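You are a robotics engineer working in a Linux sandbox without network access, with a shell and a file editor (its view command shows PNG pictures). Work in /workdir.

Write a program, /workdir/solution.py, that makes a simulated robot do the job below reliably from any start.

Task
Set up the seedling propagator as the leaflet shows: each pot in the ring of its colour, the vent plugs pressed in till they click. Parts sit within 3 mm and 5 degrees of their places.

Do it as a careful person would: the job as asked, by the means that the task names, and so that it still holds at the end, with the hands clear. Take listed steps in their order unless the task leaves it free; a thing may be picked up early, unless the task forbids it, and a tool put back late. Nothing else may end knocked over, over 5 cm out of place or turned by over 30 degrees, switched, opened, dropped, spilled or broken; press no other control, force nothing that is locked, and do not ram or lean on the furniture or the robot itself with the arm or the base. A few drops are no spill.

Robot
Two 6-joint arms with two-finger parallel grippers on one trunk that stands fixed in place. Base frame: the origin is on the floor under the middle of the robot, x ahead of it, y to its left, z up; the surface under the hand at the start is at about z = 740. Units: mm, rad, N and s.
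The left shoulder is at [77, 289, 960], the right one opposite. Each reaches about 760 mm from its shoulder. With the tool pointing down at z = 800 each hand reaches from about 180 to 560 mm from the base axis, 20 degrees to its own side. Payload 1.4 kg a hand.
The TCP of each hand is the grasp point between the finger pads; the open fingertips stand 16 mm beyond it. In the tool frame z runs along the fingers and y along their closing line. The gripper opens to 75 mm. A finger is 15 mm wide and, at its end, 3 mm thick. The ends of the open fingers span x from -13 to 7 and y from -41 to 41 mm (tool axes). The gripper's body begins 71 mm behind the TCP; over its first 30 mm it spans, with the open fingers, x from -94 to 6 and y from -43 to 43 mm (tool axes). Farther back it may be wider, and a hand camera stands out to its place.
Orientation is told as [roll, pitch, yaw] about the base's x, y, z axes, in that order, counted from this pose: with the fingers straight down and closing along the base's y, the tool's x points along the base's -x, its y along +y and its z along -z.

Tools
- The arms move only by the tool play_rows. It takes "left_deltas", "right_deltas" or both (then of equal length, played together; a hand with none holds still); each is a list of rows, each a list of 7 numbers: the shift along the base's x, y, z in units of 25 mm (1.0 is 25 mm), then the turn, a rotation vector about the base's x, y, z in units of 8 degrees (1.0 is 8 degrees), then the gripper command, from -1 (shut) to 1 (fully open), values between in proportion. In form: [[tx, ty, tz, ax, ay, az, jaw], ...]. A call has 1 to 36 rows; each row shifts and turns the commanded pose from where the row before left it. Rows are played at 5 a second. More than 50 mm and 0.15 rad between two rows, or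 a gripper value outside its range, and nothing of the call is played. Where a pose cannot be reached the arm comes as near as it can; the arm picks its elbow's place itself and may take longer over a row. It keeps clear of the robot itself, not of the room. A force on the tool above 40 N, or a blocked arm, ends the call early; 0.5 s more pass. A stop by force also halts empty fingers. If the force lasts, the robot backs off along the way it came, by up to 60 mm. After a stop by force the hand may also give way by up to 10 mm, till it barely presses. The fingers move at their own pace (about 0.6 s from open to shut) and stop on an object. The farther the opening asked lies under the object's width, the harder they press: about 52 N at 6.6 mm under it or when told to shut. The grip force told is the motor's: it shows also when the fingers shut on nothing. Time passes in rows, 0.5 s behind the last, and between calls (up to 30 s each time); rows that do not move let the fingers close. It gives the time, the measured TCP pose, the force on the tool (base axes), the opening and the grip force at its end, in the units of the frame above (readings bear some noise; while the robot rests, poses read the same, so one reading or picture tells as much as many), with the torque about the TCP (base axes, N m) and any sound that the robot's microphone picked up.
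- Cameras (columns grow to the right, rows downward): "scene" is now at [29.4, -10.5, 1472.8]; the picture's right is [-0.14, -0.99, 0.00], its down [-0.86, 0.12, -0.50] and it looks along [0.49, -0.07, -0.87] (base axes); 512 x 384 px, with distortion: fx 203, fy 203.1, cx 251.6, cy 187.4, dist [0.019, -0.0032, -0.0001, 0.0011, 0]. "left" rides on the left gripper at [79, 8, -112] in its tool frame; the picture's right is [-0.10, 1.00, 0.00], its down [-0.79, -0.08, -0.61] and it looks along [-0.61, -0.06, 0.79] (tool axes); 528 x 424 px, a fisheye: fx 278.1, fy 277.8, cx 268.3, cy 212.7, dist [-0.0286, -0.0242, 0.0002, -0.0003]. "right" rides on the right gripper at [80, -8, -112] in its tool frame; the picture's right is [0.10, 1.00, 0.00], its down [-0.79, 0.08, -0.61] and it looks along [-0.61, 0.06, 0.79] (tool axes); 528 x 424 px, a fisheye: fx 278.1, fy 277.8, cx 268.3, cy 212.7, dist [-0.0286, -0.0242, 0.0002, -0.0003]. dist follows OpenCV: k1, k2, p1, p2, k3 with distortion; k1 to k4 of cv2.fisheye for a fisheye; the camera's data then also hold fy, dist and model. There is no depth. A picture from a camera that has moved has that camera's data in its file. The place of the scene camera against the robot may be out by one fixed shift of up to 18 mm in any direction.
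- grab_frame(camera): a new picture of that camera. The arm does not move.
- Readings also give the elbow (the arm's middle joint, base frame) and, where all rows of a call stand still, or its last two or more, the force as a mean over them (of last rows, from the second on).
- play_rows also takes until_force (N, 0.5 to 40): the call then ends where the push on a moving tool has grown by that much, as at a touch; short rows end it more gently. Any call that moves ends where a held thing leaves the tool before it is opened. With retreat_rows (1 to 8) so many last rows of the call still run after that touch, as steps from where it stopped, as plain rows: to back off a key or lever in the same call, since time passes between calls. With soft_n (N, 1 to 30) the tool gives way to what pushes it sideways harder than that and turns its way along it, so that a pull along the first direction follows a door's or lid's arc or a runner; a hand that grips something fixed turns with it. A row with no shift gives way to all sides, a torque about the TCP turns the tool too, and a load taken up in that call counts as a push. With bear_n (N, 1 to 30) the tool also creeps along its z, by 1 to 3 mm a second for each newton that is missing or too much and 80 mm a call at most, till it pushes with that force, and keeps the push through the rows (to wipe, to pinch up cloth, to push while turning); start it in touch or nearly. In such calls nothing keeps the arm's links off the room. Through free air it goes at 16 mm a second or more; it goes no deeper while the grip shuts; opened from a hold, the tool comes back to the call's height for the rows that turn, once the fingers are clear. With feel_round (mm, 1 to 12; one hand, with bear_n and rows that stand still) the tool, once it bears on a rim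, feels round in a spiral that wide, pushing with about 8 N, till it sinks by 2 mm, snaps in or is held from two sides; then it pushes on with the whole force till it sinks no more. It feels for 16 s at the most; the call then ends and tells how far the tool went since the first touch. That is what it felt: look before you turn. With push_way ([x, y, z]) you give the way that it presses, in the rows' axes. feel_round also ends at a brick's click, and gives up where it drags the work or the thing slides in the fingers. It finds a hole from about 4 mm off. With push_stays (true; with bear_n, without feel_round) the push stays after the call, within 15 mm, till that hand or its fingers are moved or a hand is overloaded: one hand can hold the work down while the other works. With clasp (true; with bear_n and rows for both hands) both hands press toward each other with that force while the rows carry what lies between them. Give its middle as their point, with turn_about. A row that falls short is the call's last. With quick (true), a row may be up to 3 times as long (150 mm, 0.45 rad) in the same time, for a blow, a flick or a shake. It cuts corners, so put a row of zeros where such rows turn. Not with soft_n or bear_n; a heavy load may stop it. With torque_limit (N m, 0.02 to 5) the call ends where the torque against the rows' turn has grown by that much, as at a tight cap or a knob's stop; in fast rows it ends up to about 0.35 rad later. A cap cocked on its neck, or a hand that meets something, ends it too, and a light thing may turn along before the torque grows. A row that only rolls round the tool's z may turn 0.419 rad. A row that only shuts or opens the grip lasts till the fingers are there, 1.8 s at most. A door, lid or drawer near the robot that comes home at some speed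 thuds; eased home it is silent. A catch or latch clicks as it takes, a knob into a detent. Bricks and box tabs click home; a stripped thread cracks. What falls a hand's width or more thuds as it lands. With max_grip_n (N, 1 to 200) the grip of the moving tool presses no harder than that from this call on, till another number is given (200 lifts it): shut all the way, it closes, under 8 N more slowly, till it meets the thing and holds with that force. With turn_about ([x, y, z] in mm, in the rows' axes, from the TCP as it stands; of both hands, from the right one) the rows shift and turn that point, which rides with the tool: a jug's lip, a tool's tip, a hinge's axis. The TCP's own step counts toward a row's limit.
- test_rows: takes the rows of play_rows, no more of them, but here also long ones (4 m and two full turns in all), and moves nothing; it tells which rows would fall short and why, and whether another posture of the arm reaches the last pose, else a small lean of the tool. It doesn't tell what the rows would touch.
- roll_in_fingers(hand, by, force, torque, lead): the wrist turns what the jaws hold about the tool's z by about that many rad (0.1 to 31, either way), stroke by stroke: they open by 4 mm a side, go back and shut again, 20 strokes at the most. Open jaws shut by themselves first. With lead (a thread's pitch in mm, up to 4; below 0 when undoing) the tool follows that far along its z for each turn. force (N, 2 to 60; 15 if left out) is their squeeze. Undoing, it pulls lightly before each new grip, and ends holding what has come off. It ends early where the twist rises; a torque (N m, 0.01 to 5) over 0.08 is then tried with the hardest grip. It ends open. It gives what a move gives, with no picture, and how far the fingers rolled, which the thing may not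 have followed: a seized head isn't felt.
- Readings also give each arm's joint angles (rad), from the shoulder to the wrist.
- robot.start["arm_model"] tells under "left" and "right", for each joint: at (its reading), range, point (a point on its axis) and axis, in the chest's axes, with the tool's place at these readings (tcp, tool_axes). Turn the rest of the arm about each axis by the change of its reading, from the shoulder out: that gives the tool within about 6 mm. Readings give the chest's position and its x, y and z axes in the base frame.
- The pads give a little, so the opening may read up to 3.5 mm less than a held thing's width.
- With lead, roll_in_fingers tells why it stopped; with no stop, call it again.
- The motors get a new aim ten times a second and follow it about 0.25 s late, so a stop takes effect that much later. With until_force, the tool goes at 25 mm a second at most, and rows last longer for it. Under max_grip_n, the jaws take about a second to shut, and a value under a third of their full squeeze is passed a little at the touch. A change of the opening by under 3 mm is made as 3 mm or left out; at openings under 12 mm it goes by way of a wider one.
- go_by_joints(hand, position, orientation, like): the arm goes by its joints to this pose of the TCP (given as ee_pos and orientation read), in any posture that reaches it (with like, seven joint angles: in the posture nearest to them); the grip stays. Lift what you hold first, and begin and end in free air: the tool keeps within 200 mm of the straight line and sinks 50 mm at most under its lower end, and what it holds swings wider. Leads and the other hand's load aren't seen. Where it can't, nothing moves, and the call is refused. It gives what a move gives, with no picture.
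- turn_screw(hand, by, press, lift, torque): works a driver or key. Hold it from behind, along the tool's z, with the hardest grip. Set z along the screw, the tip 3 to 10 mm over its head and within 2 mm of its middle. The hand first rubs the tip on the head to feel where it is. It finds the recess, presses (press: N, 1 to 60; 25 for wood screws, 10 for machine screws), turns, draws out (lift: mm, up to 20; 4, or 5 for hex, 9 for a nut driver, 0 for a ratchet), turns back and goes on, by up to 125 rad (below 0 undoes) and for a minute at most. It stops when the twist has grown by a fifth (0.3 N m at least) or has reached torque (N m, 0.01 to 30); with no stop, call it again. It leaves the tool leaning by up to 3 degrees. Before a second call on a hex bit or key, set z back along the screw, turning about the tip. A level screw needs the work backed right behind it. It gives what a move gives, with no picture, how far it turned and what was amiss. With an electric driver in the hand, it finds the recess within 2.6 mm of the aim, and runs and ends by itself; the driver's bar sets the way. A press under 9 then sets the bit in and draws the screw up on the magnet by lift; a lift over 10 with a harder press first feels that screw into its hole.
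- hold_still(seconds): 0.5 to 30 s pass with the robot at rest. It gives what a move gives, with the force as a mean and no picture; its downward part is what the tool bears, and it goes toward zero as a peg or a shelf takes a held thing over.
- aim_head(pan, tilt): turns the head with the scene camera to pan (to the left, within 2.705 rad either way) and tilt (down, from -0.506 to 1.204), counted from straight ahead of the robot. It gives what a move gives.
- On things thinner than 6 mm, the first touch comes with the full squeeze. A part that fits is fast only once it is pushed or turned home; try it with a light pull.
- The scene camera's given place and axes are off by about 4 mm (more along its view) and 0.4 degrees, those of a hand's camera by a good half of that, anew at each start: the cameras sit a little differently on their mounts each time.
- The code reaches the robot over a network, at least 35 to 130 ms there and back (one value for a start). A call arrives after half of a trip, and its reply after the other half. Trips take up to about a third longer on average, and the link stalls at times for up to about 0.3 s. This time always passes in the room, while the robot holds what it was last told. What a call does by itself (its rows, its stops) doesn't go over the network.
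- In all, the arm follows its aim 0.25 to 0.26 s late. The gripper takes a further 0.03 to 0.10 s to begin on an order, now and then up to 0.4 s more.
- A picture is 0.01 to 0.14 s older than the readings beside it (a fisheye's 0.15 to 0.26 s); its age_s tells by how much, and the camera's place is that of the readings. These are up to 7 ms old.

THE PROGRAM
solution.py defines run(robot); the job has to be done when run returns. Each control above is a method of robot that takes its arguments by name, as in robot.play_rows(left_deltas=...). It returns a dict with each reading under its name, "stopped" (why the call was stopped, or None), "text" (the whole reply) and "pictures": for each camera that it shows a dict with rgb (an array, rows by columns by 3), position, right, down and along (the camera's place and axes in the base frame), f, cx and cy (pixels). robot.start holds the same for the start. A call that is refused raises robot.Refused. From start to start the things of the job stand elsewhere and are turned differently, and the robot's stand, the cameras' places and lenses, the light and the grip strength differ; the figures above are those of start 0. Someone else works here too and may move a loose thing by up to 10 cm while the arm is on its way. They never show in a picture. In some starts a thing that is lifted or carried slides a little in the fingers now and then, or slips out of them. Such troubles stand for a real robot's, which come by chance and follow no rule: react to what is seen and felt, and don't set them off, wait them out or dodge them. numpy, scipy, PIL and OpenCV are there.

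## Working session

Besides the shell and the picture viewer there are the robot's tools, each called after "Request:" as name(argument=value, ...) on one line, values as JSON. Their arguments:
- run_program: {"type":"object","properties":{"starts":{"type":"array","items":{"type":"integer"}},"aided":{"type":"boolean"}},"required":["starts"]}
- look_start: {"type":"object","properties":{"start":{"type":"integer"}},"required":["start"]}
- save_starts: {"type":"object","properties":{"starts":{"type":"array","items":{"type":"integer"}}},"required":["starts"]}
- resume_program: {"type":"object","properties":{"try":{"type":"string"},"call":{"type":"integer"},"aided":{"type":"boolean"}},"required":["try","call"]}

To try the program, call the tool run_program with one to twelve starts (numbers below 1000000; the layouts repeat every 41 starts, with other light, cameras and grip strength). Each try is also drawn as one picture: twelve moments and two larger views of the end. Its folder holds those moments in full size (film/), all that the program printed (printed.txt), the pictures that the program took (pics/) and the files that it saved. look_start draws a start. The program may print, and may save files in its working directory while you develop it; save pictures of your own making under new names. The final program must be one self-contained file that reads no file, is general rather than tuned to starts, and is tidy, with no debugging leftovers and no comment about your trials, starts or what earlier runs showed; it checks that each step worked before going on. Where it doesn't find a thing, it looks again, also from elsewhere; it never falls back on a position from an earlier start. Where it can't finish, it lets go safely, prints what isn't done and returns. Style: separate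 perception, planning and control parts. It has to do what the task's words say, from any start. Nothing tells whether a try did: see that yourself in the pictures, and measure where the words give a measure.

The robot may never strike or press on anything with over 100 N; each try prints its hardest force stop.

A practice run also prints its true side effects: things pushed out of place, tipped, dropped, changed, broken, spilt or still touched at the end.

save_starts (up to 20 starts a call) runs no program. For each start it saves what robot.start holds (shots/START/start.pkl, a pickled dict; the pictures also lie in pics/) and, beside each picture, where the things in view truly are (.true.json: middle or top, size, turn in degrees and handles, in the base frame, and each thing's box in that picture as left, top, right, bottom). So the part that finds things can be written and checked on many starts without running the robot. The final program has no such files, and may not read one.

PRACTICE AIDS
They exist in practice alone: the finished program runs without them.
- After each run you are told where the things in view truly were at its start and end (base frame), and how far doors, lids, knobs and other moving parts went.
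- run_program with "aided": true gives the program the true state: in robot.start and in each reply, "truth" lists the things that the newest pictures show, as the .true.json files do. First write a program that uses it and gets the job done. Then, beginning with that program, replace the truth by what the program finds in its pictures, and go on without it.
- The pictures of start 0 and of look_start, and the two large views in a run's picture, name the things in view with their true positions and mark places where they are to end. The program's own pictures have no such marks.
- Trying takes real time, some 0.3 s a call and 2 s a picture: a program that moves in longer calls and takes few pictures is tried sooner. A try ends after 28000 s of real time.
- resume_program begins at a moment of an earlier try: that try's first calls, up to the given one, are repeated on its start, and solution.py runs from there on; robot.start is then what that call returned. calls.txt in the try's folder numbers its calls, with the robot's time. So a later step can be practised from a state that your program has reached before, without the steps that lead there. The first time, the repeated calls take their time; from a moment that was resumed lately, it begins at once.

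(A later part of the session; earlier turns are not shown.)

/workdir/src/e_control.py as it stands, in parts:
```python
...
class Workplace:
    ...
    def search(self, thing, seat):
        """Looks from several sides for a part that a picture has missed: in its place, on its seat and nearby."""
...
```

Request:
run_program(starts=[17,26,1,5,4,10,15,21], aided=true)

```text
start 17: the program ran to its end; ended at 951 s after 630 calls; force stops 0; side effects: none; picture: runs/017_start17/film.png
truly, at the start (base frame, mm): green water tray middle [601.0, 8.0, 757.0], turned -94.0 degrees; grey pot rack middle [489.0, -468.0, 762.0], turned 114.0 degrees; clear dome middle [447.0, 164.0, 790.0], turned 87.0 degrees; orange seedling pot middle [326.0, -286.0, 774.0], turned 172.0 degrees; white seedling pot middle [506.0, -177.0, 773.0], turned -54.0 degrees; blue seedling pot middle [347.0, -441.0, 774.0], turned -26.0 degrees; yellow seedling pot middle [395.0, -293.0, 773.0], turned -94.0 degrees; black gauge tube middle [474.0, -94.0, 762.0], turned -84.0 degrees; orange float middle [434.0, -78.0, 773.0], turned 125.0 degrees; red vent plug middle [349.0, 72.0, 750.0], turned -8.0 degrees; red vent plug middle [296.0, 150.0, 750.0], turned 133.0 degrees; sealed seedling dish middle [345.0, 320.0, 748.0], turned 90.0 degrees; moss brick middle [465.0, 320.0, 748.0], turned -2.0 degrees; white seedling box right front ear middle [317.0, 413.0, 741.0], turned to -0.0 degrees (shut 90.0, open 0.0); white seedling box right side middle [406.0, 413.0, 741.0], turned to 0.0 degrees (shut 90.0, open 0.0); white seedling box right back ear middle [493.0, 413.0, 741.0], turned to 0.0 degrees (shut 90.0, open 0.0)
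truly, at the end (base frame, mm): green water tray middle [615.0, 10.0, 757.0], turned -95.0 degrees; grey pot rack middle [614.0, 11.0, 766.0], turned 85.0 degrees; clear dome middle [447.0, 164.0, 790.0], turned 87.0 degrees; orange seedling pot middle [635.0, -49.0, 778.0], turned 152.0 degrees; white seedling pot middle [377.0, -68.0, 773.0], turned -38.0 degrees; blue seedling pot middle [582.0, -42.0, 778.0], turned 30.0 degrees; yellow seedling pot middle [592.0, 70.0, 777.0], turned 6.0 degrees; black gauge tube middle [615.0, 9.0, 766.0], turned -65.0 degrees; orange float middle [615.0, 9.0, 781.0], turned 135.0 degrees; red vent plug middle [349.0, 72.0, 750.0], turned -8.0 degrees; red vent plug middle [296.0, 150.0, 750.0], turned 133.0 degrees; white seedling box right front ear middle [317.0, 413.0, 741.0], turned to -0.0 degrees (shut 90.0, open 0.0); white seedling box inner wall middle [272.0, 520.0, 741.0], turned to 0.0 degrees (shut 90.0, open 0.0); white seedling box wall top middle [295.0, 520.0, 741.0], turned to -0.0 degrees (shut 90.0, open 0.0); white seedling box front wall middle [319.0, 520.0, 741.0], turned to -0.0 degrees (shut 90.0, open 0.0); sealed seedling dish middle [345.0, 320.0, 748.0], turned 90.0 degrees
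truly, parts that move: white seedling box right front ear turns from 90 (shut) to 0 (open) degrees: -0 at the start, -0 to -0 on the way, -0 at the end; white seedling box right side turns from 90 (shut) to 0 (open) degrees: 0 at the start, 0 to 0 on the way, 0 at the end; white seedling box right back ear turns from 90 (shut) to 0 (open) degrees: 0 at the start, 0 to 0 on the way, 0 at the end; white seedling box inner wall turns from 90 (shut) to 0 (open) degrees: 0 at the start, 0 to 0 on the way, 0 at the end; white seedling box wall top turns from 90 (shut) to 0 (open) degrees: -0 at the start, -0 to -0 on the way, -0 at the end; white seedling box front wall turns from 90 (shut) to 0 (open) degrees: -0 at the start, -0 to -0 on the way, -0 at the end; white seedling box right lid wing turns from 90 (shut) to 0 (open) degrees: 0 at the start, 0 to 0 on the way, 0 at the end
leaflet [710. -84.] 0.8793786
leaflet [716. 532.] 0.6926402
Trying again: the right hand did not get there.
Trying again: the left hand did not get there.
Trying again: the left hand did not get there.
Trying again: the left hand did not get there.
Trying again: the left hand did not get there.
Trying again: the left hand did not get there.
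Trying again: the yellow pot is not where it was.
Trying again: the left hand did not get there.
Trying again: the left hand did not get there.
Trying again: the left hand did not get there.
Trying again: the left hand did not get there.
Trying again: the left hand did not get there.
Trying again: the left hand did not get there.
Trying again: the left hand did not get there.
Stopped: the white pot could not be fitted. Not in place: white pot, dome, plug, plug.

start 26: the program ran to its end; ended at 170 s after 46 calls; force stops 0; side effects: none; picture: runs/017_start26/film.png
truly, at the start (base frame, mm): green water tray middle [566.0, -204.0, 757.0], turned -77.0 degrees; grey pot rack middle [744.0, -514.0, 762.0], turned 34.0 degrees; clear dome middle [656.0, 73.0, 790.0], turned 91.0 degrees; orange seedling pot middle [509.0, -475.0, 774.0], turned -8.0 degrees; white seedling pot middle [555.0, -397.0, 773.0], turned 20.0 degrees; blue seedling pot middle [427.0, -378.0, 774.0], turned 126.0 degrees; yellow seedling pot middle [699.0, -297.0, 773.0], turned -10.0 degrees; black gauge tube middle [448.0, 129.0, 762.0], turned 169.0 degrees; orange float middle [455.0, -62.0, 773.0], turned 104.0 degrees; red vent plug middle [401.0, -168.0, 750.0], turned -45.0 degrees; red vent plug middle [402.0, 74.0, 750.0], turned -113.0 degrees; white seedling box inner wall middle [371.0, 470.0, 741.0], turned to 0.0 degrees (shut 90.0, open 0.0); white seedling box wall top middle [395.0, 470.0, 741.0], turned to -0.0 degrees (shut 90.0, open 0.0); white seedling box right front ear middle [417.0, 363.0, 741.0], turned to -0.0 degrees (shut 90.0, open 0.0); white seedling box front wall middle [419.0, 470.0, 741.0], turned to -0.0 degrees (shut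 90.0, open 0.0); sealed seedling dish middle [445.0, 270.0, 748.0], turned 90.0 degrees
truly, at the end (base frame, mm): green water tray middle [566.0, -204.0, 757.0], turned -77.0 degrees; grey pot rack middle [744.0, -514.0, 762.0], turned 34.0 degrees; clear dome middle [656.0, 73.0, 790.0], turned 91.0 degrees; orange seedling pot middle [509.0, -475.0, 774.0], turned -8.0 degrees; white seedling pot middle [555.0, -397.0, 773.0], turned 20.0 degrees; blue seedling pot middle [427.0, -378.0, 774.0], turned 126.0 degrees; yellow seedling pot middle [699.0, -297.0, 773.0], turned -10.0 degrees; black gauge tube middle [448.0, 129.0, 762.0], turned 169.0 degrees; orange float middle [455.0, -62.0, 773.0], turned 104.0 degrees; red vent plug middle [401.0, -168.0, 750.0], turned -45.0 degrees; red vent plug middle [402.0, 74.0, 750.0], turned -113.0 degrees; white seedling box inner wall middle [371.0, 470.0, 741.0], turned to 0.0 degrees (shut 90.0, open 0.0); white seedling box wall top middle [395.0, 470.0, 741.0], turned to -0.0 degrees (shut 90.0, open 0.0); white seedling box front wall middle [419.0, 470.0, 741.0], turned to -0.0 degrees (shut 90.0, open 0.0); white seedling box right front ear middle [417.0, 363.0, 741.0], turned to -0.0 degrees (shut 90.0, open 0.0); white seedling box left front ear middle [417.0, 577.0, 741.0], turned to -0.0 degrees (shut 90.0, open 0.0)
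truly, parts that move: white seedling box inner wall turns from 90 (shut) to 0 (open) degrees: 0 at the start, 0 to 0 on the way, 0 at the end; white seedling box wall top turns from 90 (shut) to 0 (open) degrees: -0 at the start, -0 to -0 on the way, -0 at the end; white seedling box right front ear turns from 90 (shut) to 0 (open) degrees: -0 at the start, -0 to -0 on the way, -0 at the end; white seedling box front wall turns from 90 (shut) to 0 (open) degrees: -0 at the start, -0 to -0 on the way, -0 at the end; white seedling box left front ear turns from 90 (shut) to 0 (open) degrees: -0 at the start, -0 to -0 on the way, -0 at the end; white seedling box right side turns from 90 (shut) to 0 (open) degrees: 0 at the start, 0 to 0 on the way, 0 at the end; white seedling box right back ear turns from 90 (shut) to 0 (open) degrees: 0 at the start, 0 to 0 on the way, 0 at the end
leaflet [806. 476.] 0.69597447
leaflet [ 788. -172.] 0.6329845
Trying again: the right hand did not get there.
Trying again: the right hand did not get there.
Trying again: the right hand did not get there.
Trying again: the left hand did not get there.
Trying again: the right hand did not get there.
Trying again: the left hand did not get there.
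Trying again: the right hand did not get there.
Trying again: the left hand did not get there.
Stopped: the rack could not be fitted. Not in place: rack, tube, float, yellow pot, white pot, blue pot, orange pot, dome, plug, plug.

start 1: the program ran to its end; ended at 563 s after 385 calls; force stops 0; side effects: none; picture: runs/017_start1/film.png
truly, at the start (base frame, mm): green water tray middle [525.0, -190.0, 757.0], turned -90.0 degrees; grey pot rack middle [619.0, -465.0, 762.0], turned -104.0 degrees; clear dome middle [637.0, 87.0, 790.0], turned 12.0 degrees; orange seedling pot middle [681.0, -240.0, 774.0], turned 50.0 degrees; white seedling pot middle [372.0, -227.0, 773.0], turned -69.0 degrees; blue seedling pot middle [490.0, -406.0, 774.0], turned 135.0 degrees; yellow seedling pot middle [653.0, -153.0, 773.0], turned 172.0 degrees; black gauge tube middle [415.0, -301.0, 762.0], turned -142.0 degrees; orange float middle [363.0, -133.0, 773.0], turned 81.0 degrees; red vent plug middle [360.0, -76.0, 750.0], turned 11.0 degrees; red vent plug middle [423.0, 76.0, 750.0], turned 33.0 degrees; sealed seedling dish middle [445.0, 270.0, 748.0], turned 90.0 degrees; white seedling box right front ear middle [417.0, 363.0, 741.0], turned to -0.0 degrees (shut 90.0, open 0.0); moss brick middle [565.0, 270.0, 748.0], turned -2.0 degrees
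truly, at the end (base frame, mm): green water tray middle [527.0, -190.0, 757.0], turned -90.0 degrees; grey pot rack middle [527.0, -190.0, 766.0], turned -91.0 degrees; clear dome middle [637.0, 87.0, 790.0], turned 12.0 degrees; orange seedling pot middle [650.0, -265.0, 761.0], turned -62.0 degrees; white seedling pot middle [500.0, -246.0, 777.0], turned -84.0 degrees; blue seedling pot middle [556.0, -133.0, 778.0], turned 180.0 degrees; yellow seedling pot middle [554.0, -247.0, 777.0], turned 158.0 degrees; black gauge tube middle [528.0, -189.0, 766.0], turned -127.0 degrees; orange float middle [528.0, -189.0, 781.0], turned 68.0 degrees; red vent plug middle [360.0, -76.0, 750.0], turned 11.0 degrees; red vent plug middle [423.0, 76.0, 750.0], turned 33.0 degrees; white seedling box inner wall middle [372.0, 470.0, 741.0], turned to 0.0 degrees (shut 90.0, open 0.0); white seedling box wall top middle [395.0, 470.0, 741.0], turned to -0.0 degrees (shut 90.0, open 0.0); white seedling box front wall middle [419.0, 470.0, 741.0], turned to -0.0 degrees (shut 90.0, open 0.0); white seedling box right front ear middle [417.0, 363.0, 741.0], turned to -0.0 degrees (shut 90.0, open 0.0); white seedling box left front ear middle [417.0, 577.0, 741.0], turned to -0.0 degrees (shut 90.0, open 0.0)
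truly, parts that move: white seedling box right front ear turns from 90 (shut) to 0 (open) degrees: -0 at the start, -0 to -0 on the way, -0 at the end; white seedling box inner wall turns from 90 (shut) to 0 (open) degrees: 0 at the start, 0 to 0 on the way, 0 at the end; white seedling box wall top turns from 90 (shut) to 0 (open) degrees: -0 at the start, -0 to -0 on the way, -0 at the end; white seedling box front wall turns from 90 (shut) to 0 (open) degrees: -0 at the start, -0 to -0 on the way, -0 at the end; white seedling box left front ear turns from 90 (shut) to 0 (open) degrees: -0 at the start, -0 to -0 on the way, -0 at the end; white seedling box right side turns from 90 (shut) to 0 (open) degrees: 0 at the start, 0 to 0 on the way, 0 at the end; white seedling box right back ear turns from 90 (shut) to 0 (open) degrees: 0 at the start, 0 to 0 on the way, 0 at the end; white seedling box left side turns from 90 (shut) to 0 (open) degrees: 0 at the start, 0 to 0 on the way, 0 at the end
leaflet [ 806. -204.] 0.7346973
leaflet [812. 492.] 0.72055376
Trying again: the right arm was stopped (stopped in row 4 (right hand): the held thing left the tool; the commanded pose is now the measured one).
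Stopped: not found: orange pot. Not in place: orange pot, dome, plug, plug.

start 5: the program ran to its end; ended at 224 s after 76 calls; force stops 0; side effects: none; picture: runs/017_start5/film.png
truly, at the start (base frame, mm): green water tray middle [650.0, -119.0, 757.0], turned -158.0 degrees; grey pot rack middle [711.0, -406.0, 762.0], turned 153.0 degrees; clear dome middle [705.0, 143.0, 790.0], turned -133.0 degrees; orange seedling pot middle [488.0, -72.0, 774.0], turned -84.0 degrees; white seedling pot middle [483.0, -211.0, 773.0], turned -56.0 degrees; blue seedling pot middle [441.0, -292.0, 774.0], turned 50.0 degrees; yellow seedling pot middle [504.0, -390.0, 773.0], turned -51.0 degrees; black gauge tube middle [398.0, -42.0, 762.0], turned 74.0 degrees; orange float middle [472.0, 71.0, 773.0], turned 74.0 degrees; red vent plug middle [546.0, 54.0, 750.0], turned 151.0 degrees; red vent plug middle [530.0, 125.0, 750.0], turned -13.0 degrees; white seedling box inner wall middle [422.0, 520.0, 741.0], turned to 0.0 degrees (shut 90.0, open 0.0); white seedling box wall top middle [445.0, 520.0, 741.0], turned to -0.0 degrees (shut 90.0, open 0.0); white seedling box right front ear middle [467.0, 413.0, 741.0], turned to -0.0 degrees (shut 90.0, open 0.0); white seedling box front wall middle [469.0, 520.0, 741.0], turned to -0.0 degrees (shut 90.0, open 0.0); sealed seedling dish middle [495.0, 320.0, 748.0], turned 90.0 degrees
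truly, at the end (base frame, mm): green water tray middle [606.0, -177.0, 757.0], turned -90.0 degrees; grey pot rack middle [711.0, -406.0, 762.0], turned 153.0 degrees; clear dome middle [705.0, 143.0, 790.0], turned -133.0 degrees; orange seedling pot middle [530.0, -39.0, 774.0], turned -84.0 degrees; white seedling pot middle [483.0, -211.0, 773.0], turned -56.0 degrees; blue seedling pot middle [441.0, -292.0, 774.0], turned 50.0 degrees; yellow seedling pot middle [504.0, -390.0, 773.0], turned -51.0 degrees; black gauge tube middle [398.0, -42.0, 762.0], turned 74.0 degrees; orange float middle [472.0, 71.0, 773.0], turned 74.0 degrees; red vent plug middle [546.0, 54.0, 750.0], turned 151.0 degrees; red vent plug middle [530.0, 125.0, 750.0], turned -13.0 degrees; white seedling box inner wall middle [422.0, 520.0, 741.0], turned to 0.0 degrees (shut 90.0, open 0.0); white seedling box wall top middle [445.0, 520.0, 741.0], turned to -0.0 degrees (shut 90.0, open 0.0); white seedling box right front ear middle [467.0, 413.0, 741.0], turned to -0.0 degrees (shut 90.0, open 0.0); white seedling box front wall middle [469.0, 520.0, 741.0], turned to -0.0 degrees (shut 90.0, open 0.0); sealed seedling dish middle [495.0, 320.0, 748.0], turned 90.0 degrees
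truly, parts that move: white seedling box inner wall turns from 90 (shut) to 0 (open) degrees: 0 at the start, 0 to 0 on the way, 0 at the end; white seedling box wall top turns from 90 (shut) to 0 (open) degrees: -0 at the start, -0 to -0 on the way, -0 at the end; white seedling box right front ear turns from 90 (shut) to 0 (open) degrees: -0 at the start, -0 to -0 on the way, -0 at the end; white seedling box front wall turns from 90 (shut) to 0 (open) degrees: -0 at the start, -0 to -0 on the way, -0 at the end; white seedling box right side turns from 90 (shut) to 0 (open) degrees: 0 at the start, 0 to 0 on the way, 0 at the end; white seedling box right back ear turns from 90 (shut) to 0 (open) degrees: 0 at the start, 0 to 0 on the way, 0 at the end
leaflet [ 872. -140.] 0.73966295
leaflet [878. 524.] 0.6272928
Trying again: the right hand did not get there.
Trying again: the right hand did not get there.
Trying again: the right hand did not get there.
Trying again: the right hand did not get there.
Trying again: the left hand did not get there.
Trying again: the left hand did not get there.
Trying again: the right hand did not get there.
Trying again: the left hand did not get there.
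Stopped: the rack could not be fitted. Not in place: rack, tube, float, yellow pot, white pot, blue pot, orange pot, dome, plug, plug.

start 4: the program ran to its end; ended at 667 s after 471 calls; force stops 0; side effects: none; picture: runs/017_start4/film.png
truly, at the start (base frame, mm): green water tray middle [358.0, -118.0, 757.0], turned 102.0 degrees; grey pot rack middle [516.0, -341.0, 762.0], turned 86.0 degrees; clear dome middle [363.0, 228.0, 790.0], turned 164.0 degrees; orange seedling pot middle [267.0, -289.0, 774.0], turned 12.0 degrees; white seedling pot middle [514.0, -168.0, 773.0], turned 109.0 degrees; blue seedling pot middle [278.0, -400.0, 774.0], turned -71.0 degrees; yellow seedling pot middle [413.0, -305.0, 773.0], turned 78.0 degrees; black gauge tube middle [201.0, -56.0, 762.0], turned -128.0 degrees; orange float middle [239.0, 87.0, 773.0], turned 119.0 degrees; red vent plug middle [423.0, 85.0, 750.0], turned -171.0 degrees; red vent plug middle [508.0, -66.0, 750.0], turned 0.0 degrees; sealed seedling dish middle [295.0, 370.0, 748.0], turned 90.0 degrees; orange seal ring middle [375.0, -775.0, 742.0], turned 90.0 degrees; moss brick middle [415.0, 370.0, 748.0], turned -2.0 degrees; green filter cap middle [480.0, -770.0, 778.0], turned -90.0 degrees; propagator leaflet middle [687.0, 8.0, 873.0], turned -97.0 degrees
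truly, at the end (base frame, mm): green water tray middle [359.0, -117.0, 757.0], turned 101.0 degrees; grey pot rack middle [361.0, -116.0, 766.0], turned 101.0 degrees; clear dome middle [359.0, -118.0, 816.0], turned 101.0 degrees; orange seedling pot middle [399.0, -166.0, 778.0], turned -37.0 degrees; white seedling pot middle [377.0, -55.0, 777.0], turned 135.0 degrees; blue seedling pot middle [346.0, -178.0, 778.0], turned 30.0 degrees; yellow seedling pot middle [324.0, -66.0, 777.0], turned 119.0 degrees; black gauge tube middle [360.0, -116.0, 766.0], turned -149.0 degrees; orange float middle [360.0, -116.0, 781.0], turned 86.0 degrees; red vent plug middle [349.0, -64.0, 848.0], turned 169.0 degrees; red vent plug middle [370.0, -172.0, 848.0], turned -18.0 degrees; white seedling box right front ear middle [267.0, 463.0, 741.0], turned to -0.0 degrees (shut 90.0, open 0.0); sealed seedling dish middle [295.0, 370.0, 748.0], turned 90.0 degrees; white seedling box right side middle [356.0, 463.0, 741.0], turned to 0.0 degrees (shut 90.0, open 0.0); white seedling box inner wall middle [222.0, 570.0, 741.0], turned to 0.0 degrees (shut 90.0, open 0.0); white seedling box wall top middle [245.0, 570.0, 741.0], turned to -0.0 degrees (shut 90.0, open 0.0)
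truly, parts that move: white seedling box right front ear turns from 90 (shut) to 0 (open) degrees: -0 at the start, -0 to -0 on the way, -0 at the end; white seedling box right side turns from 90 (shut) to 0 (open) degrees: 0 at the start, 0 to 0 on the way, 0 at the end; white seedling box inner wall turns from 90 (shut) to 0 (open) degrees: 0 at the start, 0 to 0 on the way, 0 at the end; white seedling box wall top turns from 90 (shut) to 0 (open) degrees: -0 at the start, -0 to -0 on the way, -0 at the end; white seedling box right back ear turns from 90 (shut) to 0 (open) degrees: 0 at the start, 0 to 0 on the way, 0 at the end; white seedling box right lid wing turns from 90 (shut) to 0 (open) degrees: 0 at the start, 0 to 0 on the way, 0 at the end
leaflet [608.  36.] 0.78252256
leaflet [668. 596.] 0.7147883
The propagator is set up.

start 10: the program ran to its end; ended at 876 s after 587 calls; force stops 0; side effects: none; picture: runs/017_start10/film.png
truly, at the start (base frame, mm): green water tray middle [493.0, -34.0, 757.0], turned 79.0 degrees; grey pot rack middle [453.0, -261.0, 762.0], turned 98.0 degrees; clear dome middle [438.0, 306.0, 790.0], turned 139.0 degrees; orange seedling pot middle [248.0, -41.0, 774.0], turned 44.0 degrees; white seedling pot middle [284.0, -169.0, 773.0], turned 90.0 degrees; blue seedling pot middle [218.0, -205.0, 774.0], turned 35.0 degrees; yellow seedling pot middle [329.0, -102.0, 773.0], turned -173.0 degrees; black gauge tube middle [403.0, 130.0, 762.0], turned 61.0 degrees; orange float middle [343.0, 136.0, 773.0], turned 115.0 degrees; red vent plug middle [207.0, 120.0, 750.0], turned -111.0 degrees; red vent plug middle [239.0, 283.0, 750.0], turned 167.0 degrees; sealed seedling dish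 middle [295.0, 470.0, 748.0], turned 90.0 degrees; moss brick middle [415.0, 470.0, 748.0], turned -2.0 degrees; propagator leaflet middle [746.0, 10.0, 873.0], turned -90.0 degrees
truly, at the end (base frame, mm): green water tray middle [493.0, -33.0, 757.0], turned 79.0 degrees; grey pot rack middle [494.0, -33.0, 766.0], turned 79.0 degrees; clear dome middle [493.0, -33.0, 816.0], turned 80.0 degrees; orange seedling pot middle [511.0, -93.0, 778.0], turned 3.0 degrees; white seedling pot middle [533.0, 18.0, 777.0], turned 124.0 degrees; blue seedling pot middle [458.0, -84.0, 778.0], turned 130.0 degrees; yellow seedling pot middle [479.0, 27.0, 777.0], turned 178.0 degrees; black gauge tube middle [494.0, -32.0, 766.0], turned 79.0 degrees; orange float middle [494.0, -31.0, 781.0], turned 89.0 degrees; red vent plug middle [483.0, -87.0, 848.0], turned 163.0 degrees; red vent plug middle [503.0, 21.0, 848.0], turned 51.0 degrees; sealed seedling dish middle [295.0, 470.0, 748.0], turned 90.0 degrees; white seedling box right front ear middle [267.0, 563.0, 741.0], turned to -0.0 degrees (shut 90.0, open 0.0); moss brick middle [415.0, 470.0, 748.0], turned -2.0 degrees; white seedling box right side middle [356.0, 563.0, 741.0], turned to 0.0 degrees (shut 90.0, open 0.0); white seedling box inner wall middle [221.0, 670.0, 741.0], turned to 0.0 degrees (shut 90.0, open 0.0)
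truly, parts that move: white seedling box right front ear turns from 90 (shut) to 0 (open) degrees: -0 at the start, -0 to -0 on the way, -0 at the end; white seedling box right side turns from 90 (shut) to 0 (open) degrees: 0 at the start, 0 to 0 on the way, 0 at the end; white seedling box inner wall turns from 90 (shut) to 0 (open) degrees: 0 at the start, 0 to 0 on the way, 0 at the end; white seedling box right back ear turns from 90 (shut) to 0 (open) degrees: 0 at the start, 0 to 0 on the way, 0 at the end; white seedling box right lid wing turns from 90 (shut) to 0 (open) degrees: 0 at the start, 0 to 0 on the way, 0 at the end; white seedling box wall top turns from 90 (shut) to 0 (open) degrees: -0 at the start, -0 to -0 on the way, -0 at the end
leaflet [668.  20.] 0.8703975
leaflet [662. 684.] 0.6851053
Trying again: the fingers missed the plug.
Trying again: the plug cannot be put down as it is held.
The propagator is set up.

start 15: the program ran to its end; ended at 173 s after 65 calls; force stops 0; side effects: none; picture: runs/017_start15/film.png
truly, at the start (base frame, mm): green water tray middle [621.0, 53.0, 757.0], turned -172.0 degrees; grey pot rack middle [676.0, -250.0, 762.0], turned -10.0 degrees; clear dome middle [543.0, 348.0, 790.0], turned -4.0 degrees; orange seedling pot middle [655.0, -121.0, 774.0], turned -66.0 degrees; white seedling pot middle [460.0, -106.0, 773.0], turned 105.0 degrees; blue seedling pot middle [521.0, -293.0, 774.0], turned -121.0 degrees; yellow seedling pot middle [427.0, 59.0, 773.0], turned 53.0 degrees; black gauge tube middle [407.0, 137.0, 762.0], turned -39.0 degrees; orange float middle [420.0, 182.0, 773.0], turned 122.0 degrees; red vent plug middle [396.0, -5.0, 750.0], turned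 -152.0 degrees; red vent plug middle [673.0, 198.0, 750.0], turned -179.0 degrees; sealed seedling dish middle [495.0, 470.0, 748.0], turned 90.0 degrees; white seedling box right front ear middle [467.0, 563.0, 741.0], turned to -0.0 degrees (shut 90.0, open 0.0); orange seal ring middle [575.0, -675.0, 742.0], turned 90.0 degrees; moss brick middle [615.0, 470.0, 748.0], turned -2.0 degrees
truly, at the end (base frame, mm): green water tray middle [549.0, 74.0, 757.0], turned -105.0 degrees; grey pot rack middle [676.0, -250.0, 762.0], turned -10.0 degrees; clear dome middle [543.0, 348.0, 790.0], turned -4.0 degrees; orange seedling pot middle [655.0, -121.0, 774.0], turned -66.0 degrees; white seedling pot middle [460.0, -106.0, 773.0], turned 107.0 degrees; blue seedling pot middle [521.0, -293.0, 774.0], turned -121.0 degrees; yellow seedling pot middle [427.0, 59.0, 773.0], turned 53.0 degrees; black gauge tube middle [407.0, 137.0, 762.0], turned -39.0 degrees; orange float middle [420.0, 182.0, 773.0], turned 122.0 degrees; red vent plug middle [396.0, -5.0, 750.0], turned -152.0 degrees; red vent plug middle [673.0, 198.0, 750.0], turned -179.0 degrees; sealed seedling dish middle [495.0, 470.0, 748.0], turned 90.0 degrees; white seedling box right front ear middle [467.0, 563.0, 741.0], turned to -0.0 degrees (shut 90.0, open 0.0); white seedling box inner wall middle [421.0, 670.0, 741.0], turned to 0.0 degrees (shut 90.0, open 0.0); white seedling box wall top middle [445.0, 670.0, 741.0], turned to -0.0 degrees (shut 90.0, open 0.0); white seedling box front wall middle [469.0, 670.0, 741.0], turned to -0.0 degrees (shut 90.0, open 0.0)
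truly, parts that move: white seedling box right front ear turns from 90 (shut) to 0 (open) degrees: -0 at the start, -0 to -0 on the way, -0 at the end; white seedling box inner wall turns from 90 (shut) to 0 (open) degrees: 0 at the start, 0 to 0 on the way, 0 at the end; white seedling box wall top turns from 90 (shut) to 0 (open) degrees: -0 at the start, -0 to -0 on the way, -0 at the end; white seedling box front wall turns from 90 (shut) to 0 (open) degrees: -0 at the start, -0 to -0 on the way, -0 at the end; white seedling box right side turns from 90 (shut) to 0 (open) degrees: 0 at the start, 0 to 0 on the way, 0 at the end; white seedling box right back ear turns from 90 (shut) to 0 (open) degrees: 0 at the start, 0 to 0 on the way, 0 at the end
leaflet [830. 132.] 0.883335
leaflet [866. 676.] 0.6932639
Trying again: the left hand did not get there.
Trying again: the left hand did not get there.
Trying again: the left hand did not get there.
Trying again: the left hand did not get there.
Trying again: the left hand did not get there.
Trying again: the left hand did not get there.
Trying again: the left hand did not get there.
Trying again: the left hand did not get there.
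Stopped: the rack could not be fitted. Not in place: rack, tube, float, yellow pot, white pot, blue pot, orange pot, dome, plug, plug.

start 21: the program ran to its end; ended at 710 s after 494 calls; force stops 0; side effects: none; picture: runs/017_start21/film.png
truly, at the start (base frame, mm): green water tray middle [402.0, -54.0, 757.0], turned -96.0 degrees; grey pot rack middle [581.0, -262.0, 762.0], turned -113.0 degrees; clear dome middle [523.0, 179.0, 790.0], turned 141.0 degrees; orange seedling pot middle [387.0, -243.0, 774.0], turned -41.0 degrees; white seedling pot middle [266.0, -59.0, 773.0], turned -52.0 degrees; blue seedling pot middle [225.0, -277.0, 774.0], turned 119.0 degrees; yellow seedling pot middle [615.0, -34.0, 773.0], turned 140.0 degrees; black gauge tube middle [295.0, 257.0, 762.0], turned -37.0 degrees; orange float middle [350.0, 201.0, 773.0], turned 78.0 degrees; red vent plug middle [292.0, 170.0, 750.0], turned 85.0 degrees; red vent plug middle [319.0, 309.0, 750.0], turned 114.0 degrees; sealed seedling dish middle [345.0, 420.0, 748.0], turned 90.0 degrees; moss brick middle [465.0, 420.0, 748.0], turned -2.0 degrees
truly, at the end (base frame, mm): green water tray middle [403.0, -54.0, 757.0], turned -96.0 degrees; grey pot rack middle [401.0, -54.0, 766.0], turned -96.0 degrees; clear dome middle [402.0, -55.0, 816.0], turned 84.0 degrees; orange seedling pot middle [380.0, 4.0, 778.0], turned -47.0 degrees; white seedling pot middle [369.0, -108.0, 777.0], turned -73.0 degrees; blue seedling pot middle [436.0, -1.0, 778.0], turned -142.0 degrees; yellow seedling pot middle [422.0, -113.0, 777.0], turned 119.0 degrees; black gauge tube middle [402.0, -55.0, 766.0], turned -11.0 degrees; orange float middle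 [403.0, -55.0, 781.0], turned 43.0 degrees; red vent plug middle [396.0, -109.0, 848.0], turned 64.0 degrees; red vent plug middle [408.0, 0.0, 848.0], turned 48.0 degrees; sealed seedling dish middle [345.0, 420.0, 748.0], turned 90.0 degrees; white seedling box right front ear middle [317.0, 513.0, 741.0], turned to -0.0 degrees (shut 90.0, open 0.0); white seedling box inner wall middle [272.0, 620.0, 741.0], turned to 0.0 degrees (shut 90.0, open 0.0); white seedling box right side middle [406.0, 513.0, 741.0], turned to 0.0 degrees (shut 90.0, open 0.0); white seedling box wall top middle [295.0, 620.0, 741.0], turned to -0.0 degrees (shut 90.0, open 0.0)
truly, parts that move: white seedling box right front ear turns from 90 (shut) to 0 (open) degrees: -0 at the start, -0 to -0 on the way, -0 at the end; white seedling box inner wall turns from 90 (shut) to 0 (open) degrees: 0 at the start, 0 to 0 on the way, 0 at the end; white seedling box right side turns from 90 (shut) to 0 (open) degrees: 0 at the start, 0 to 0 on the way, 0 at the end; white seedling box wall top turns from 90 (shut) to 0 (open) degrees: -0 at the start, -0 to -0 on the way, -0 at the end; white seedling box right back ear turns from 90 (shut) to 0 (open) degrees: 0 at the start, 0 to 0 on the way, 0 at the end; white seedling box right lid wing turns from 90 (shut) to 0 (open) degrees: 0 at the start, 0 to 0 on the way, 0 at the end
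leaflet [716. -36.] 0.71782064
leaflet [722. 628.] 0.698409
The propagator is set up.
```

```bash
cd /workdir && cat > tmp/sum.py <<'E'
# compact per-move summary of a run's dbg.txt
import sys,re,glob
for d in [x for a in sys.argv[1:] for x in sorted(glob.glob(f'/workdir/runs/{a}*' if '_' not in a else f'/workdir/runs/{a}'))]:
    out=[]; 
    for l in open(d+'/dbg.txt'):
        w=l.split()
        if len(w)<2: continue
        t=w[0]
        if w[1]=='MOVE':
            m=re.search(r'MOVE (.*) (left|right) w (\d+) tilt (\S+) cost (\S+) from \[(.*?)\] to \[(.*?)\]',l); z=float(m[7].split()[2])
            out.append(f"\n  {float(t):4.0f} {m[1]} {m[2][0]}{m[3]}/{m[4]}({float(m[5]):.1f}){'>' if z<741 else ''}")
        elif w[1]=='down': out.append('d'+re.search(r'fault (\S+)',l)[1][:4])
        elif w[1]=='align': out.append('.')
        elif w[1]=='released': out.append('r'+w[-1][:4])
        elif w[1]=='pressed': out.append('P'+w[2]+('' if w[-1]=='True' else '!'))
        elif w[1]=='DONE': out.append('ok')
        elif w[1]=='SEARCH': out.append('S:'+w[2])
        elif w[1]=='relocated': out.append('reloc')
        elif w[1]=='refit' and w[-1]=='True': out.append('RF'+w[3])
        elif w[1]=='MISHAP': out.append('['+' '.join(w[2:])[:60]+']')
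        elif w[1]=='survey' and out: out.append('SURVEY')
        elif w[1]=='END': out.append('END '+t)
        elif 'Traceback' in l: out.append('TRACEBACK')
        elif w[1]=='TEXT' and 'stops so far' not in l and 'snap' not in l: out.append('T:'+l[13:90].strip())
    print(d.split('/')[-1],re.sub(r'\. (?=\.)','.',' '.join(out)))
E
python tmp/sum.py 017 | grep -v "did not get there"
```

```text
017_start1 
    44 rack r7/20(0.6) ..... d5.2 .. d2.17 r0.78 ok 
   147 tube r22/10(0.2) .. d1.85 r1.17 ok 
   193 float r12/10(0.0) .... d0.48 r0.65 ok 
   250 yellow pot r42/35(3.2) RF108/0.68/t1 .. d4.59 r5.04 
   297 yellow pot r42/15(0.3) RF56/0.83/t6 .. d2.78 RF37/0.69/t0 r1.38 S:yellow ok 
   345 white pot r42/10(0.2) . d1.25 r1.7 ok 
   387 blue pot r42/20(0.4) . d2.52 r1.59 ok 
   428 orange pot r42/40(5.1) T:'stopped in row 4 (right hand): the held thing left the tool; the commanded p [the right arm was stopped (stopped in row 4 (right hand): th] S:orange SURVEY SURVEY END 562.5
017_start10 
    44 rack r7/10(0.0) ....... d1.53 r1.72 ok 
   126 tube l22/20(0.3) .... d1.86 r3.48 ok 
   197 float r12/15(0.1) .... d1.56 r1.02 ok 
   271 yellow pot l42/10(0.2) . d1.84 r2.55 ok 
   322 orange pot r42/10(0.0) . d2.84 r2.62 S:orange ok 
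   380 white pot l42/20(0.5) .... d1.79 r1.66 ok 
   458 blue pot r42/-10(2.0) . d1.49 r1.94 S:blue ok S:rack 
   540 dome l13/25(0.7) ...... d1.1 r1.88 ok 
   634 plug r28/35(3.6) T:"right hand out of reach, approached as far as the arm can: row 8 (row 8: the T:"right hand out of reach, approached as far as the arm can: row 1 (row 1: the T:"right hand out of reach, approached as far as the arm can: row 2 (row 2: the T:"right hand out of reach, approached as far as the arm can: row 1 (row 1: the T:"right hand out of reach, approached as far as the arm can: row 1 (row 1: the T:"right hand out of reach, approached as far as the arm can: row 1 (row 1: the T:"right hand out of reach, approached as far as the arm can: row 1 (row 1: the T:"right hand out of reach, approached as far as the arm can: row 1 (row 1: the T:"right hand out of reach, approached as far as the arm can: row 1 (row 1: the T:"right hand out of reach, approached as far as the arm can: row 1 (row 1: the T:"right hand out of reach, approached as far as the arm can: row 1 (row 1: the T:"right hand out of reach, approached as far as the arm can: row 1 (row 1: the T:"right hand out of reach, approached as far as the arm can: row 1 (row 1: the [the fingers missed the plug] S:plug 
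   685 plug r28/-25(4.5) [the plug cannot be put down as it is held] r2.26 
   733 plug r28/15(0.3) .. RF101/0.70/t3 d3.29 P9 r0.92 ok 
   787 plug l28/20(0.7) ... d0.6 P12 r1.15 ok S:dome END 876.0
017_start15 
    42 tray l10/25(19.9)> r1.25 
017_start17 
   122 rack r7/35(2.6) ..... d5.81 .. d5.53 ... d6.65 .... d5.85 .... d1.83 r3.54 
   304 rack l7/30(1.5) ... d4.19 ... d1.7 r0.16 ok 
   397 tube l22/35(4.3) .... d1.57 r2.46 ok 
   466 float l12/35(3.3) .... d2.05 r2.29 ok 
   542 orange pot r42/40(4.6) RF117/0.80/t1 ... d1.63 r3.71 ok 
   655 yellow pot r42/10(4.1)> r0.74 
   695 yellow pot l42/25(0.8) [the yellow pot is not where it was] S:yellow reloc 
   739 blue pot r42/30(1.5) ... d1.47 r1.57 ok 
   811 yellow pot l42/30(2.0) . d1.94 r2.61 S:yellow ok 
   898 white pot r42/10(5.8)> r2.04 END 950.9
017_start21 
    44 rack r7/10(0.2) .... d5.13 . d6.22 .... d4.21 .. d1.46 r1.76 ok 
   193 tube l22/10(0.2) .. d0.68 r0.66 ok 
   249 float l12/10(0.0) .... d0.67 r1.25 ok 
   327 blue pot r42/-10(1.3) . d1.34 r1.79 ok 
   375 white pot r42/10(0.0) . d1.54 r1.76 ok 
   418 yellow pot r42/35(3.2) RF111/0.74/t2 . d3.02 r3.83 ok 
   463 orange pot r42/10(0.1) . d4.02 r3.7 S:orange ok S:rack 
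   535 dome l47/20(0.4) .. d1.34 r1.04 ok 
   593 plug r28/15(0.1) . d1.04 P12 r1.12 ok 
   651 plug l28/15(0.1) . d1.71 P12 r1.26 ok S:dome END 709.8
017_start26 
017_start4 
    43 rack r7/15(0.1) .. d4.86 .. d4.93 . d5.34 ... d1.57 r1.13 ok 
   148 tube r22/-15(4.1) .... d2.07 r1.83 S:tube ok 
   205 float r12/10(0.0) . d41.6 ... d42.2 . d42.6 . d2.77 r3.31 ok 
   287 yellow pot r42/10(0.0) . d2.26 r2.05 ok 
   328 blue pot r42/10(0.0) ... d2.05 r2.44 ok 
   379 white pot r42/10(0.0) . d2.08 r2.28 ok 
   421 orange pot r42/10(0.2) . d2.83 r2.42 S:orange RF23/0.69/t1 ok S:rack 
   484 dome l47/15(0.2) .... d1.76 r1.58 ok 
   553 plug r28/10(0.0) . d1.25 P6 r0.68 ok 
   599 plug l28/10(0.0) . d0.33 P9 r0.98 ok S:dome END 667.1
017_start5 
    41 tray r10/20(23.3)> r2.27 
```

```bash
cd /workdir && export OMP_NUM_THREADS=1 OPENBLAS_NUM_THREADS=1 && awk '$1>425' runs/017_start1/dbg.txt | cut -c1-220 | head -24; awk '$1>630 && $1<735' runs/017_start10/dbg.txt | cut -c1-330 | awk '!/TEXT/ || n++<2' | grep -v lower; head -12 runs/017_start17/dbg.txt | cut -c1-200; grep -E "MOVE|MISHAP" runs/017_start26/dbg.txt | head -3; grep -E "MOVE" runs/017_start15/dbg.txt | head -3;  grep -E "MOVE" runs/017_start5/dbg.txt | head -3
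```

```text
 428.4   #88 m3 blue pot 39/0.90 e[ 1.2 -3.7  0. ]t0.3/0 rack 298/0.87 e[ 1.1 -2.9 -0.3]y0.2t0.1/0
 428.4 released [-1.4 -0.4 -0.3][ 0.2 -0.1  0. ] fault 1.59
 428.4 DONE blue pot
 428.4 MOVE orange pot right w 42 tilt 40 cost 5.09 from [ 683. -244.  740.] to [ 502. -137.  744.] cpu 71
 434.2   #89 m2 orange pot 90/0.80 e[-0.  -3.5 -0. ]t0.0/0 rack 27/1.00 e[ 0.8 -2.7 -0.3]y0.2t0.1/0
 439.7   #90 m3 orange pot 121/0.67 e[ 0.  -3.3 -0. ]t0.0/0 rack 41/0.85 e[ 0.7 -2.8 -0.3]y0.1t0.1/0
 442.8   #91 m2 orange pot 129/0.71 e[ 0.  -3.3 -0. ]t0.0/0 rack 40/0.88 e[ 0.7 -3.  -0.3]y0.1t0.1/0
 442.8 grasp miss [-0.1  0.5 -0.6][0.  0.4 0.1]
 445.2 closed 40.8 42
 445.2   #92 m1 orange pot 116/0.66 e[ 0.6 -3.1 -0.2]t0.8/0 rack 40/0.88 e[ 0.8 -3.  -0.3]y0.1t0.1/0
 447.6 STOPPED stopped in row 4 (right hand): the held thing left the tool; the commanded pose is now the measured one [-0.4 -0.3  0.1] 24.8
 447.6 TEXT ['stopped in row 4 (right hand): the held thing left the tool; the commanded pose is now the measured one']
 447.6 MISHAP the right arm was stopped (stopped in row 4 (right hand): the held thing left the tool; the commanded pose is now the measured one)
 449.0 SEARCH orange pot
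 455.5   #93 m4 orange pot 44/0.23 e[29.9 21.8 13. ]t0.0/81
 460.2   #94 m1 orange pot 72/0.18 e[29.9 21.8 13. ]t0.0/81
 465.6   #95 m1 orange pot 45/0.25 e[29.9 21.8 13. ]t0.0/81
 506.0 survey tray[ 529. -194.] rack[ 529. -193.] dome[639.  85.] yellow pot[ 556. -251.] blue pot[ 558. -137.] float[ 530. -192.] plug[424.  74.] plug[361. -79.] white pot[ 502. -249.] tube[ 530. -192.]
 562.5 survey tray[ 529. -193.] rack[ 529. -193.] dome[639.  86.] yellow pot[ 557. -250.] blue pot[ 558. -136.] float[ 530. -192.] plug[424.  75.] plug[361. -79.] white pot[ 502. -249.] tube[ 530. -192.]
 562.5 END cpu 95 pics 119
 633.5   #107 m3 dome 380/0.87 e[ 0.6 -0.3 -0.9]y0.5t0.2/0 tray 7/0.00 e[ 0.3 -0.7 -0. ]y0.2t0.0/0
 633.5 released [ 0.6 -0.2  0.9][ 0.2  0.1 -0.3] fault 1.88
 633.5 DONE dome
 633.5 MOVE plug right w 28 tilt 35 cost 3.56 from [205. 121. 740.] to [483. -88. 838.] cpu 75
 650.6   #108 m4 plug 83/0.96 e[-3.5  0.8  0. ]t0.0/0 dome 0/0.00 e[ 0.3 -1.  -0. ]y0.5t0.0/0
 653.0 TEXT ["right hand out of reach, approached as far as the arm can: row 8 (row 8: the arm would meet the robot's body; short by 4.0 mm and 0.0 rad)"]
 654.2   #109 m2 plug 104/0.77 e[-3.9  0.6  0. ]t0.0/0 dome 0/0.00 e[ 0.2 -1.1 -0. ]y0.5t0.0/0
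 655.2 TEXT ["right hand out of reach, approached as far as the arm can: row 1 (row 1: the arm would meet the robot's body; short by 7.0 mm and 0.017 rad)"]
 659.3   #110 m6 plug 104/0.74 e[-4.1  0.5  0. ]t0.0/0 dome 0/0.00 e[ 0.2 -1.2 -0. ]y0.4t0.0/0
 664.1 grasp miss [  3.    4.2 -17. ][ 0.7 -0.3 -0. ]
 664.1 closed 45.5 28
 665.1 MISHAP the fingers missed the plug
 665.1 SEARCH plug
 684.6   #111 m11 plug 31/0.99 e[-2.8 -0.9  0. ]t0.0/0
 684.6 MOVE plug right w 28 tilt -25 cost 4.45 from [204. 119. 740.] to [482. -88. 838.] cpu 79
 701.2   #112 m3 plug 33/0.82 e[-3.   0.4  0. ]t0.0/0 dome 3/0.00 e[ 0.2 -0.3 -0.1]y0.5t0.0/0
 705.0   #113 m2 plug 111/0.99 e[-2.8  0.8  0. ]t0.0/0 dome 0/0.00 e[ 0.2 -0.2 -0.1]y0.6t0.0/0
 707.9   #114 m2 plug 124/1.00 e[-2.9  0.9  0. ]t0.0/0 dome 0/0.00 e[ 0.3 -0.2 -0.1]y0.6t0.0/0
 711.6 grasp miss [ 0.1 -1.1 -0.3][ 0.1 -0.2 -0.1]
 713.0 closed 26.5 28
 713.0   #115 m4 plug 109/0.99 e[-2.7  0.6  0. ]t0.2/0 dome 0/0.00 e[ 0.3 -0.2 -0.1]y0.6t0.0/0
 714.6   #116 m1 plug 109/0.99 e[-2.7 -0.2  0.7]t0.3/0 dome 0/0.00 e[ 0.3 -0.2 -0.1]y0.6t0.0/0
 714.6 MISHAP the plug cannot be put down as it is held
 720.2   #117 m2 plug 109/0.99 e[-2.8 -0.6  0.2]t0.5/0 dome 0/0.00 e[ 0.3 -0.2 -0.1]y0.6t0.0/0
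 729.1   #118 m7 plug 109/0.96 e[-3.2  0.3  0.2]t0.7/1 dome 0/0.00 e[ 0.3 -0.2 -0.1]y0.6t0.0/0
 733.1   #119 m3 plug 107/1.00 e[-3.3 -0.6  0.2]t0.1/0 dome 0/0.00 e[ 0.2 -0.3 -0.1]y0.6t0.0/0
 733.1 released [-1.7 -1.4 -0.2][ 0.1  0.1 -0. ] fault 2.26
 733.1 MOVE plug right w 28 tilt 15 cost 0.27 from [243. 111. 740.] to [482. -88. 838.] cpu 81
  43.2 survey tray[603.   8.] rack[ 490. -470.] dome[448. 164.] yellow pot[ 396. -296.] blue pot[ 347. -443.] orange pot[ 326. -288.] float[434. -79.] plug[349.  73.] plug[296. 152.] white pot[ 508. -
  43.2 MOVE rack right w 7 tilt 15 cost 2.59 from [ 490. -470.  740.] to [603.   8. 744.] cpu 32
  75.8   #11 m13 rack 423/0.96 e[ 0.9 -3.2  0. ]y0.3t0.0/0 tray 66/0.98 e[ 1.8 -0.1 -0. ]y0.5t0.0/0
  78.1   #12 m1 rack 530/0.96 e[ 0.9 -3.2  0. ]y0.3t0.0/0 tray 55/1.00 e[ 1.7  0.1 -0. ]y0.4t0.0/0
  82.3   #13 m3 rack 596/0.96 e[ 0.9 -3.2  0. ]y0.3t0.0/0 tray 49/0.95 e[ 1.7  0.2 -0. ]y0.4t0.0/0
  86.2 grasp miss [-0.4 -1.1 -0. ][-0.  -0.1 -0.2]
  87.3 closed 7.2 7
  87.3   #14 m4 rack 581/0.97 e[ 0.2 -3.9 -0.1]y0.4t0.2/0 tray 49/0.93 e[ 1.6  0.2 -0. ]y0.4t0.0/0
  89.0   #15 m1 rack 580/0.96 e[ 1.1 -3.4  0.3]y-0.3t0.5/0 tray 52/0.99 e[ 1.6  0.3 -0. ]y0.4t0.0/0
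  98.1 MISHAP the right hand did not get there
 106.8   #16 m4 rack 583/0.99 e[ 1.3 -1.3 -0.5]y0.1t4.7/4 tray 56/0.95 e[ 1.6  0.3 -0. ]y0.4t0.0/0
 113.6    lower 7.63 [ 0.7 -0.2 -7.7][ 0.1 -0.2 -0.1] [-0.2 -0.9 -0.3]
  41.6 MOVE rack right w 7 tilt 15 cost 2.55 from [ 746. -517.  740.] to [ 569. -206.  744.] cpu 30
  73.5 MISHAP the right hand did not get there
  73.5 MOVE rack right w 7 tilt 25 cost 3.88 from [ 746. -517.  740.] to [ 569. -206.  744.] cpu 31
  42.3 MOVE tray left w 10 tilt 25 cost 19.93 from [623.  54. 740.] to [551.  74. 740.] cpu 34
 105.2 MOVE rack left w 7 tilt 10 cost 2.72 from [ 677. -253.  740.] to [550.  73. 744.] cpu 37
 114.0 MOVE rack left w 7 tilt 25 cost 4.33 from [ 677. -253.  740.] to [550.  73. 744.] cpu 37
  40.6 MOVE tray right w 10 tilt 20 cost 23.29 from [ 653. -120.  740.] to [ 605. -178.  740.] cpu 33
 108.6 MOVE rack right w 7 tilt 15 cost 2.86 from [ 711. -410.  740.] to [ 607. -179.  745.] cpu 36
 115.5 MOVE rack right w 7 tilt 15 cost 2.95 from [ 711. -410.  740.] to [ 607. -179.  745.] cpu 36
```

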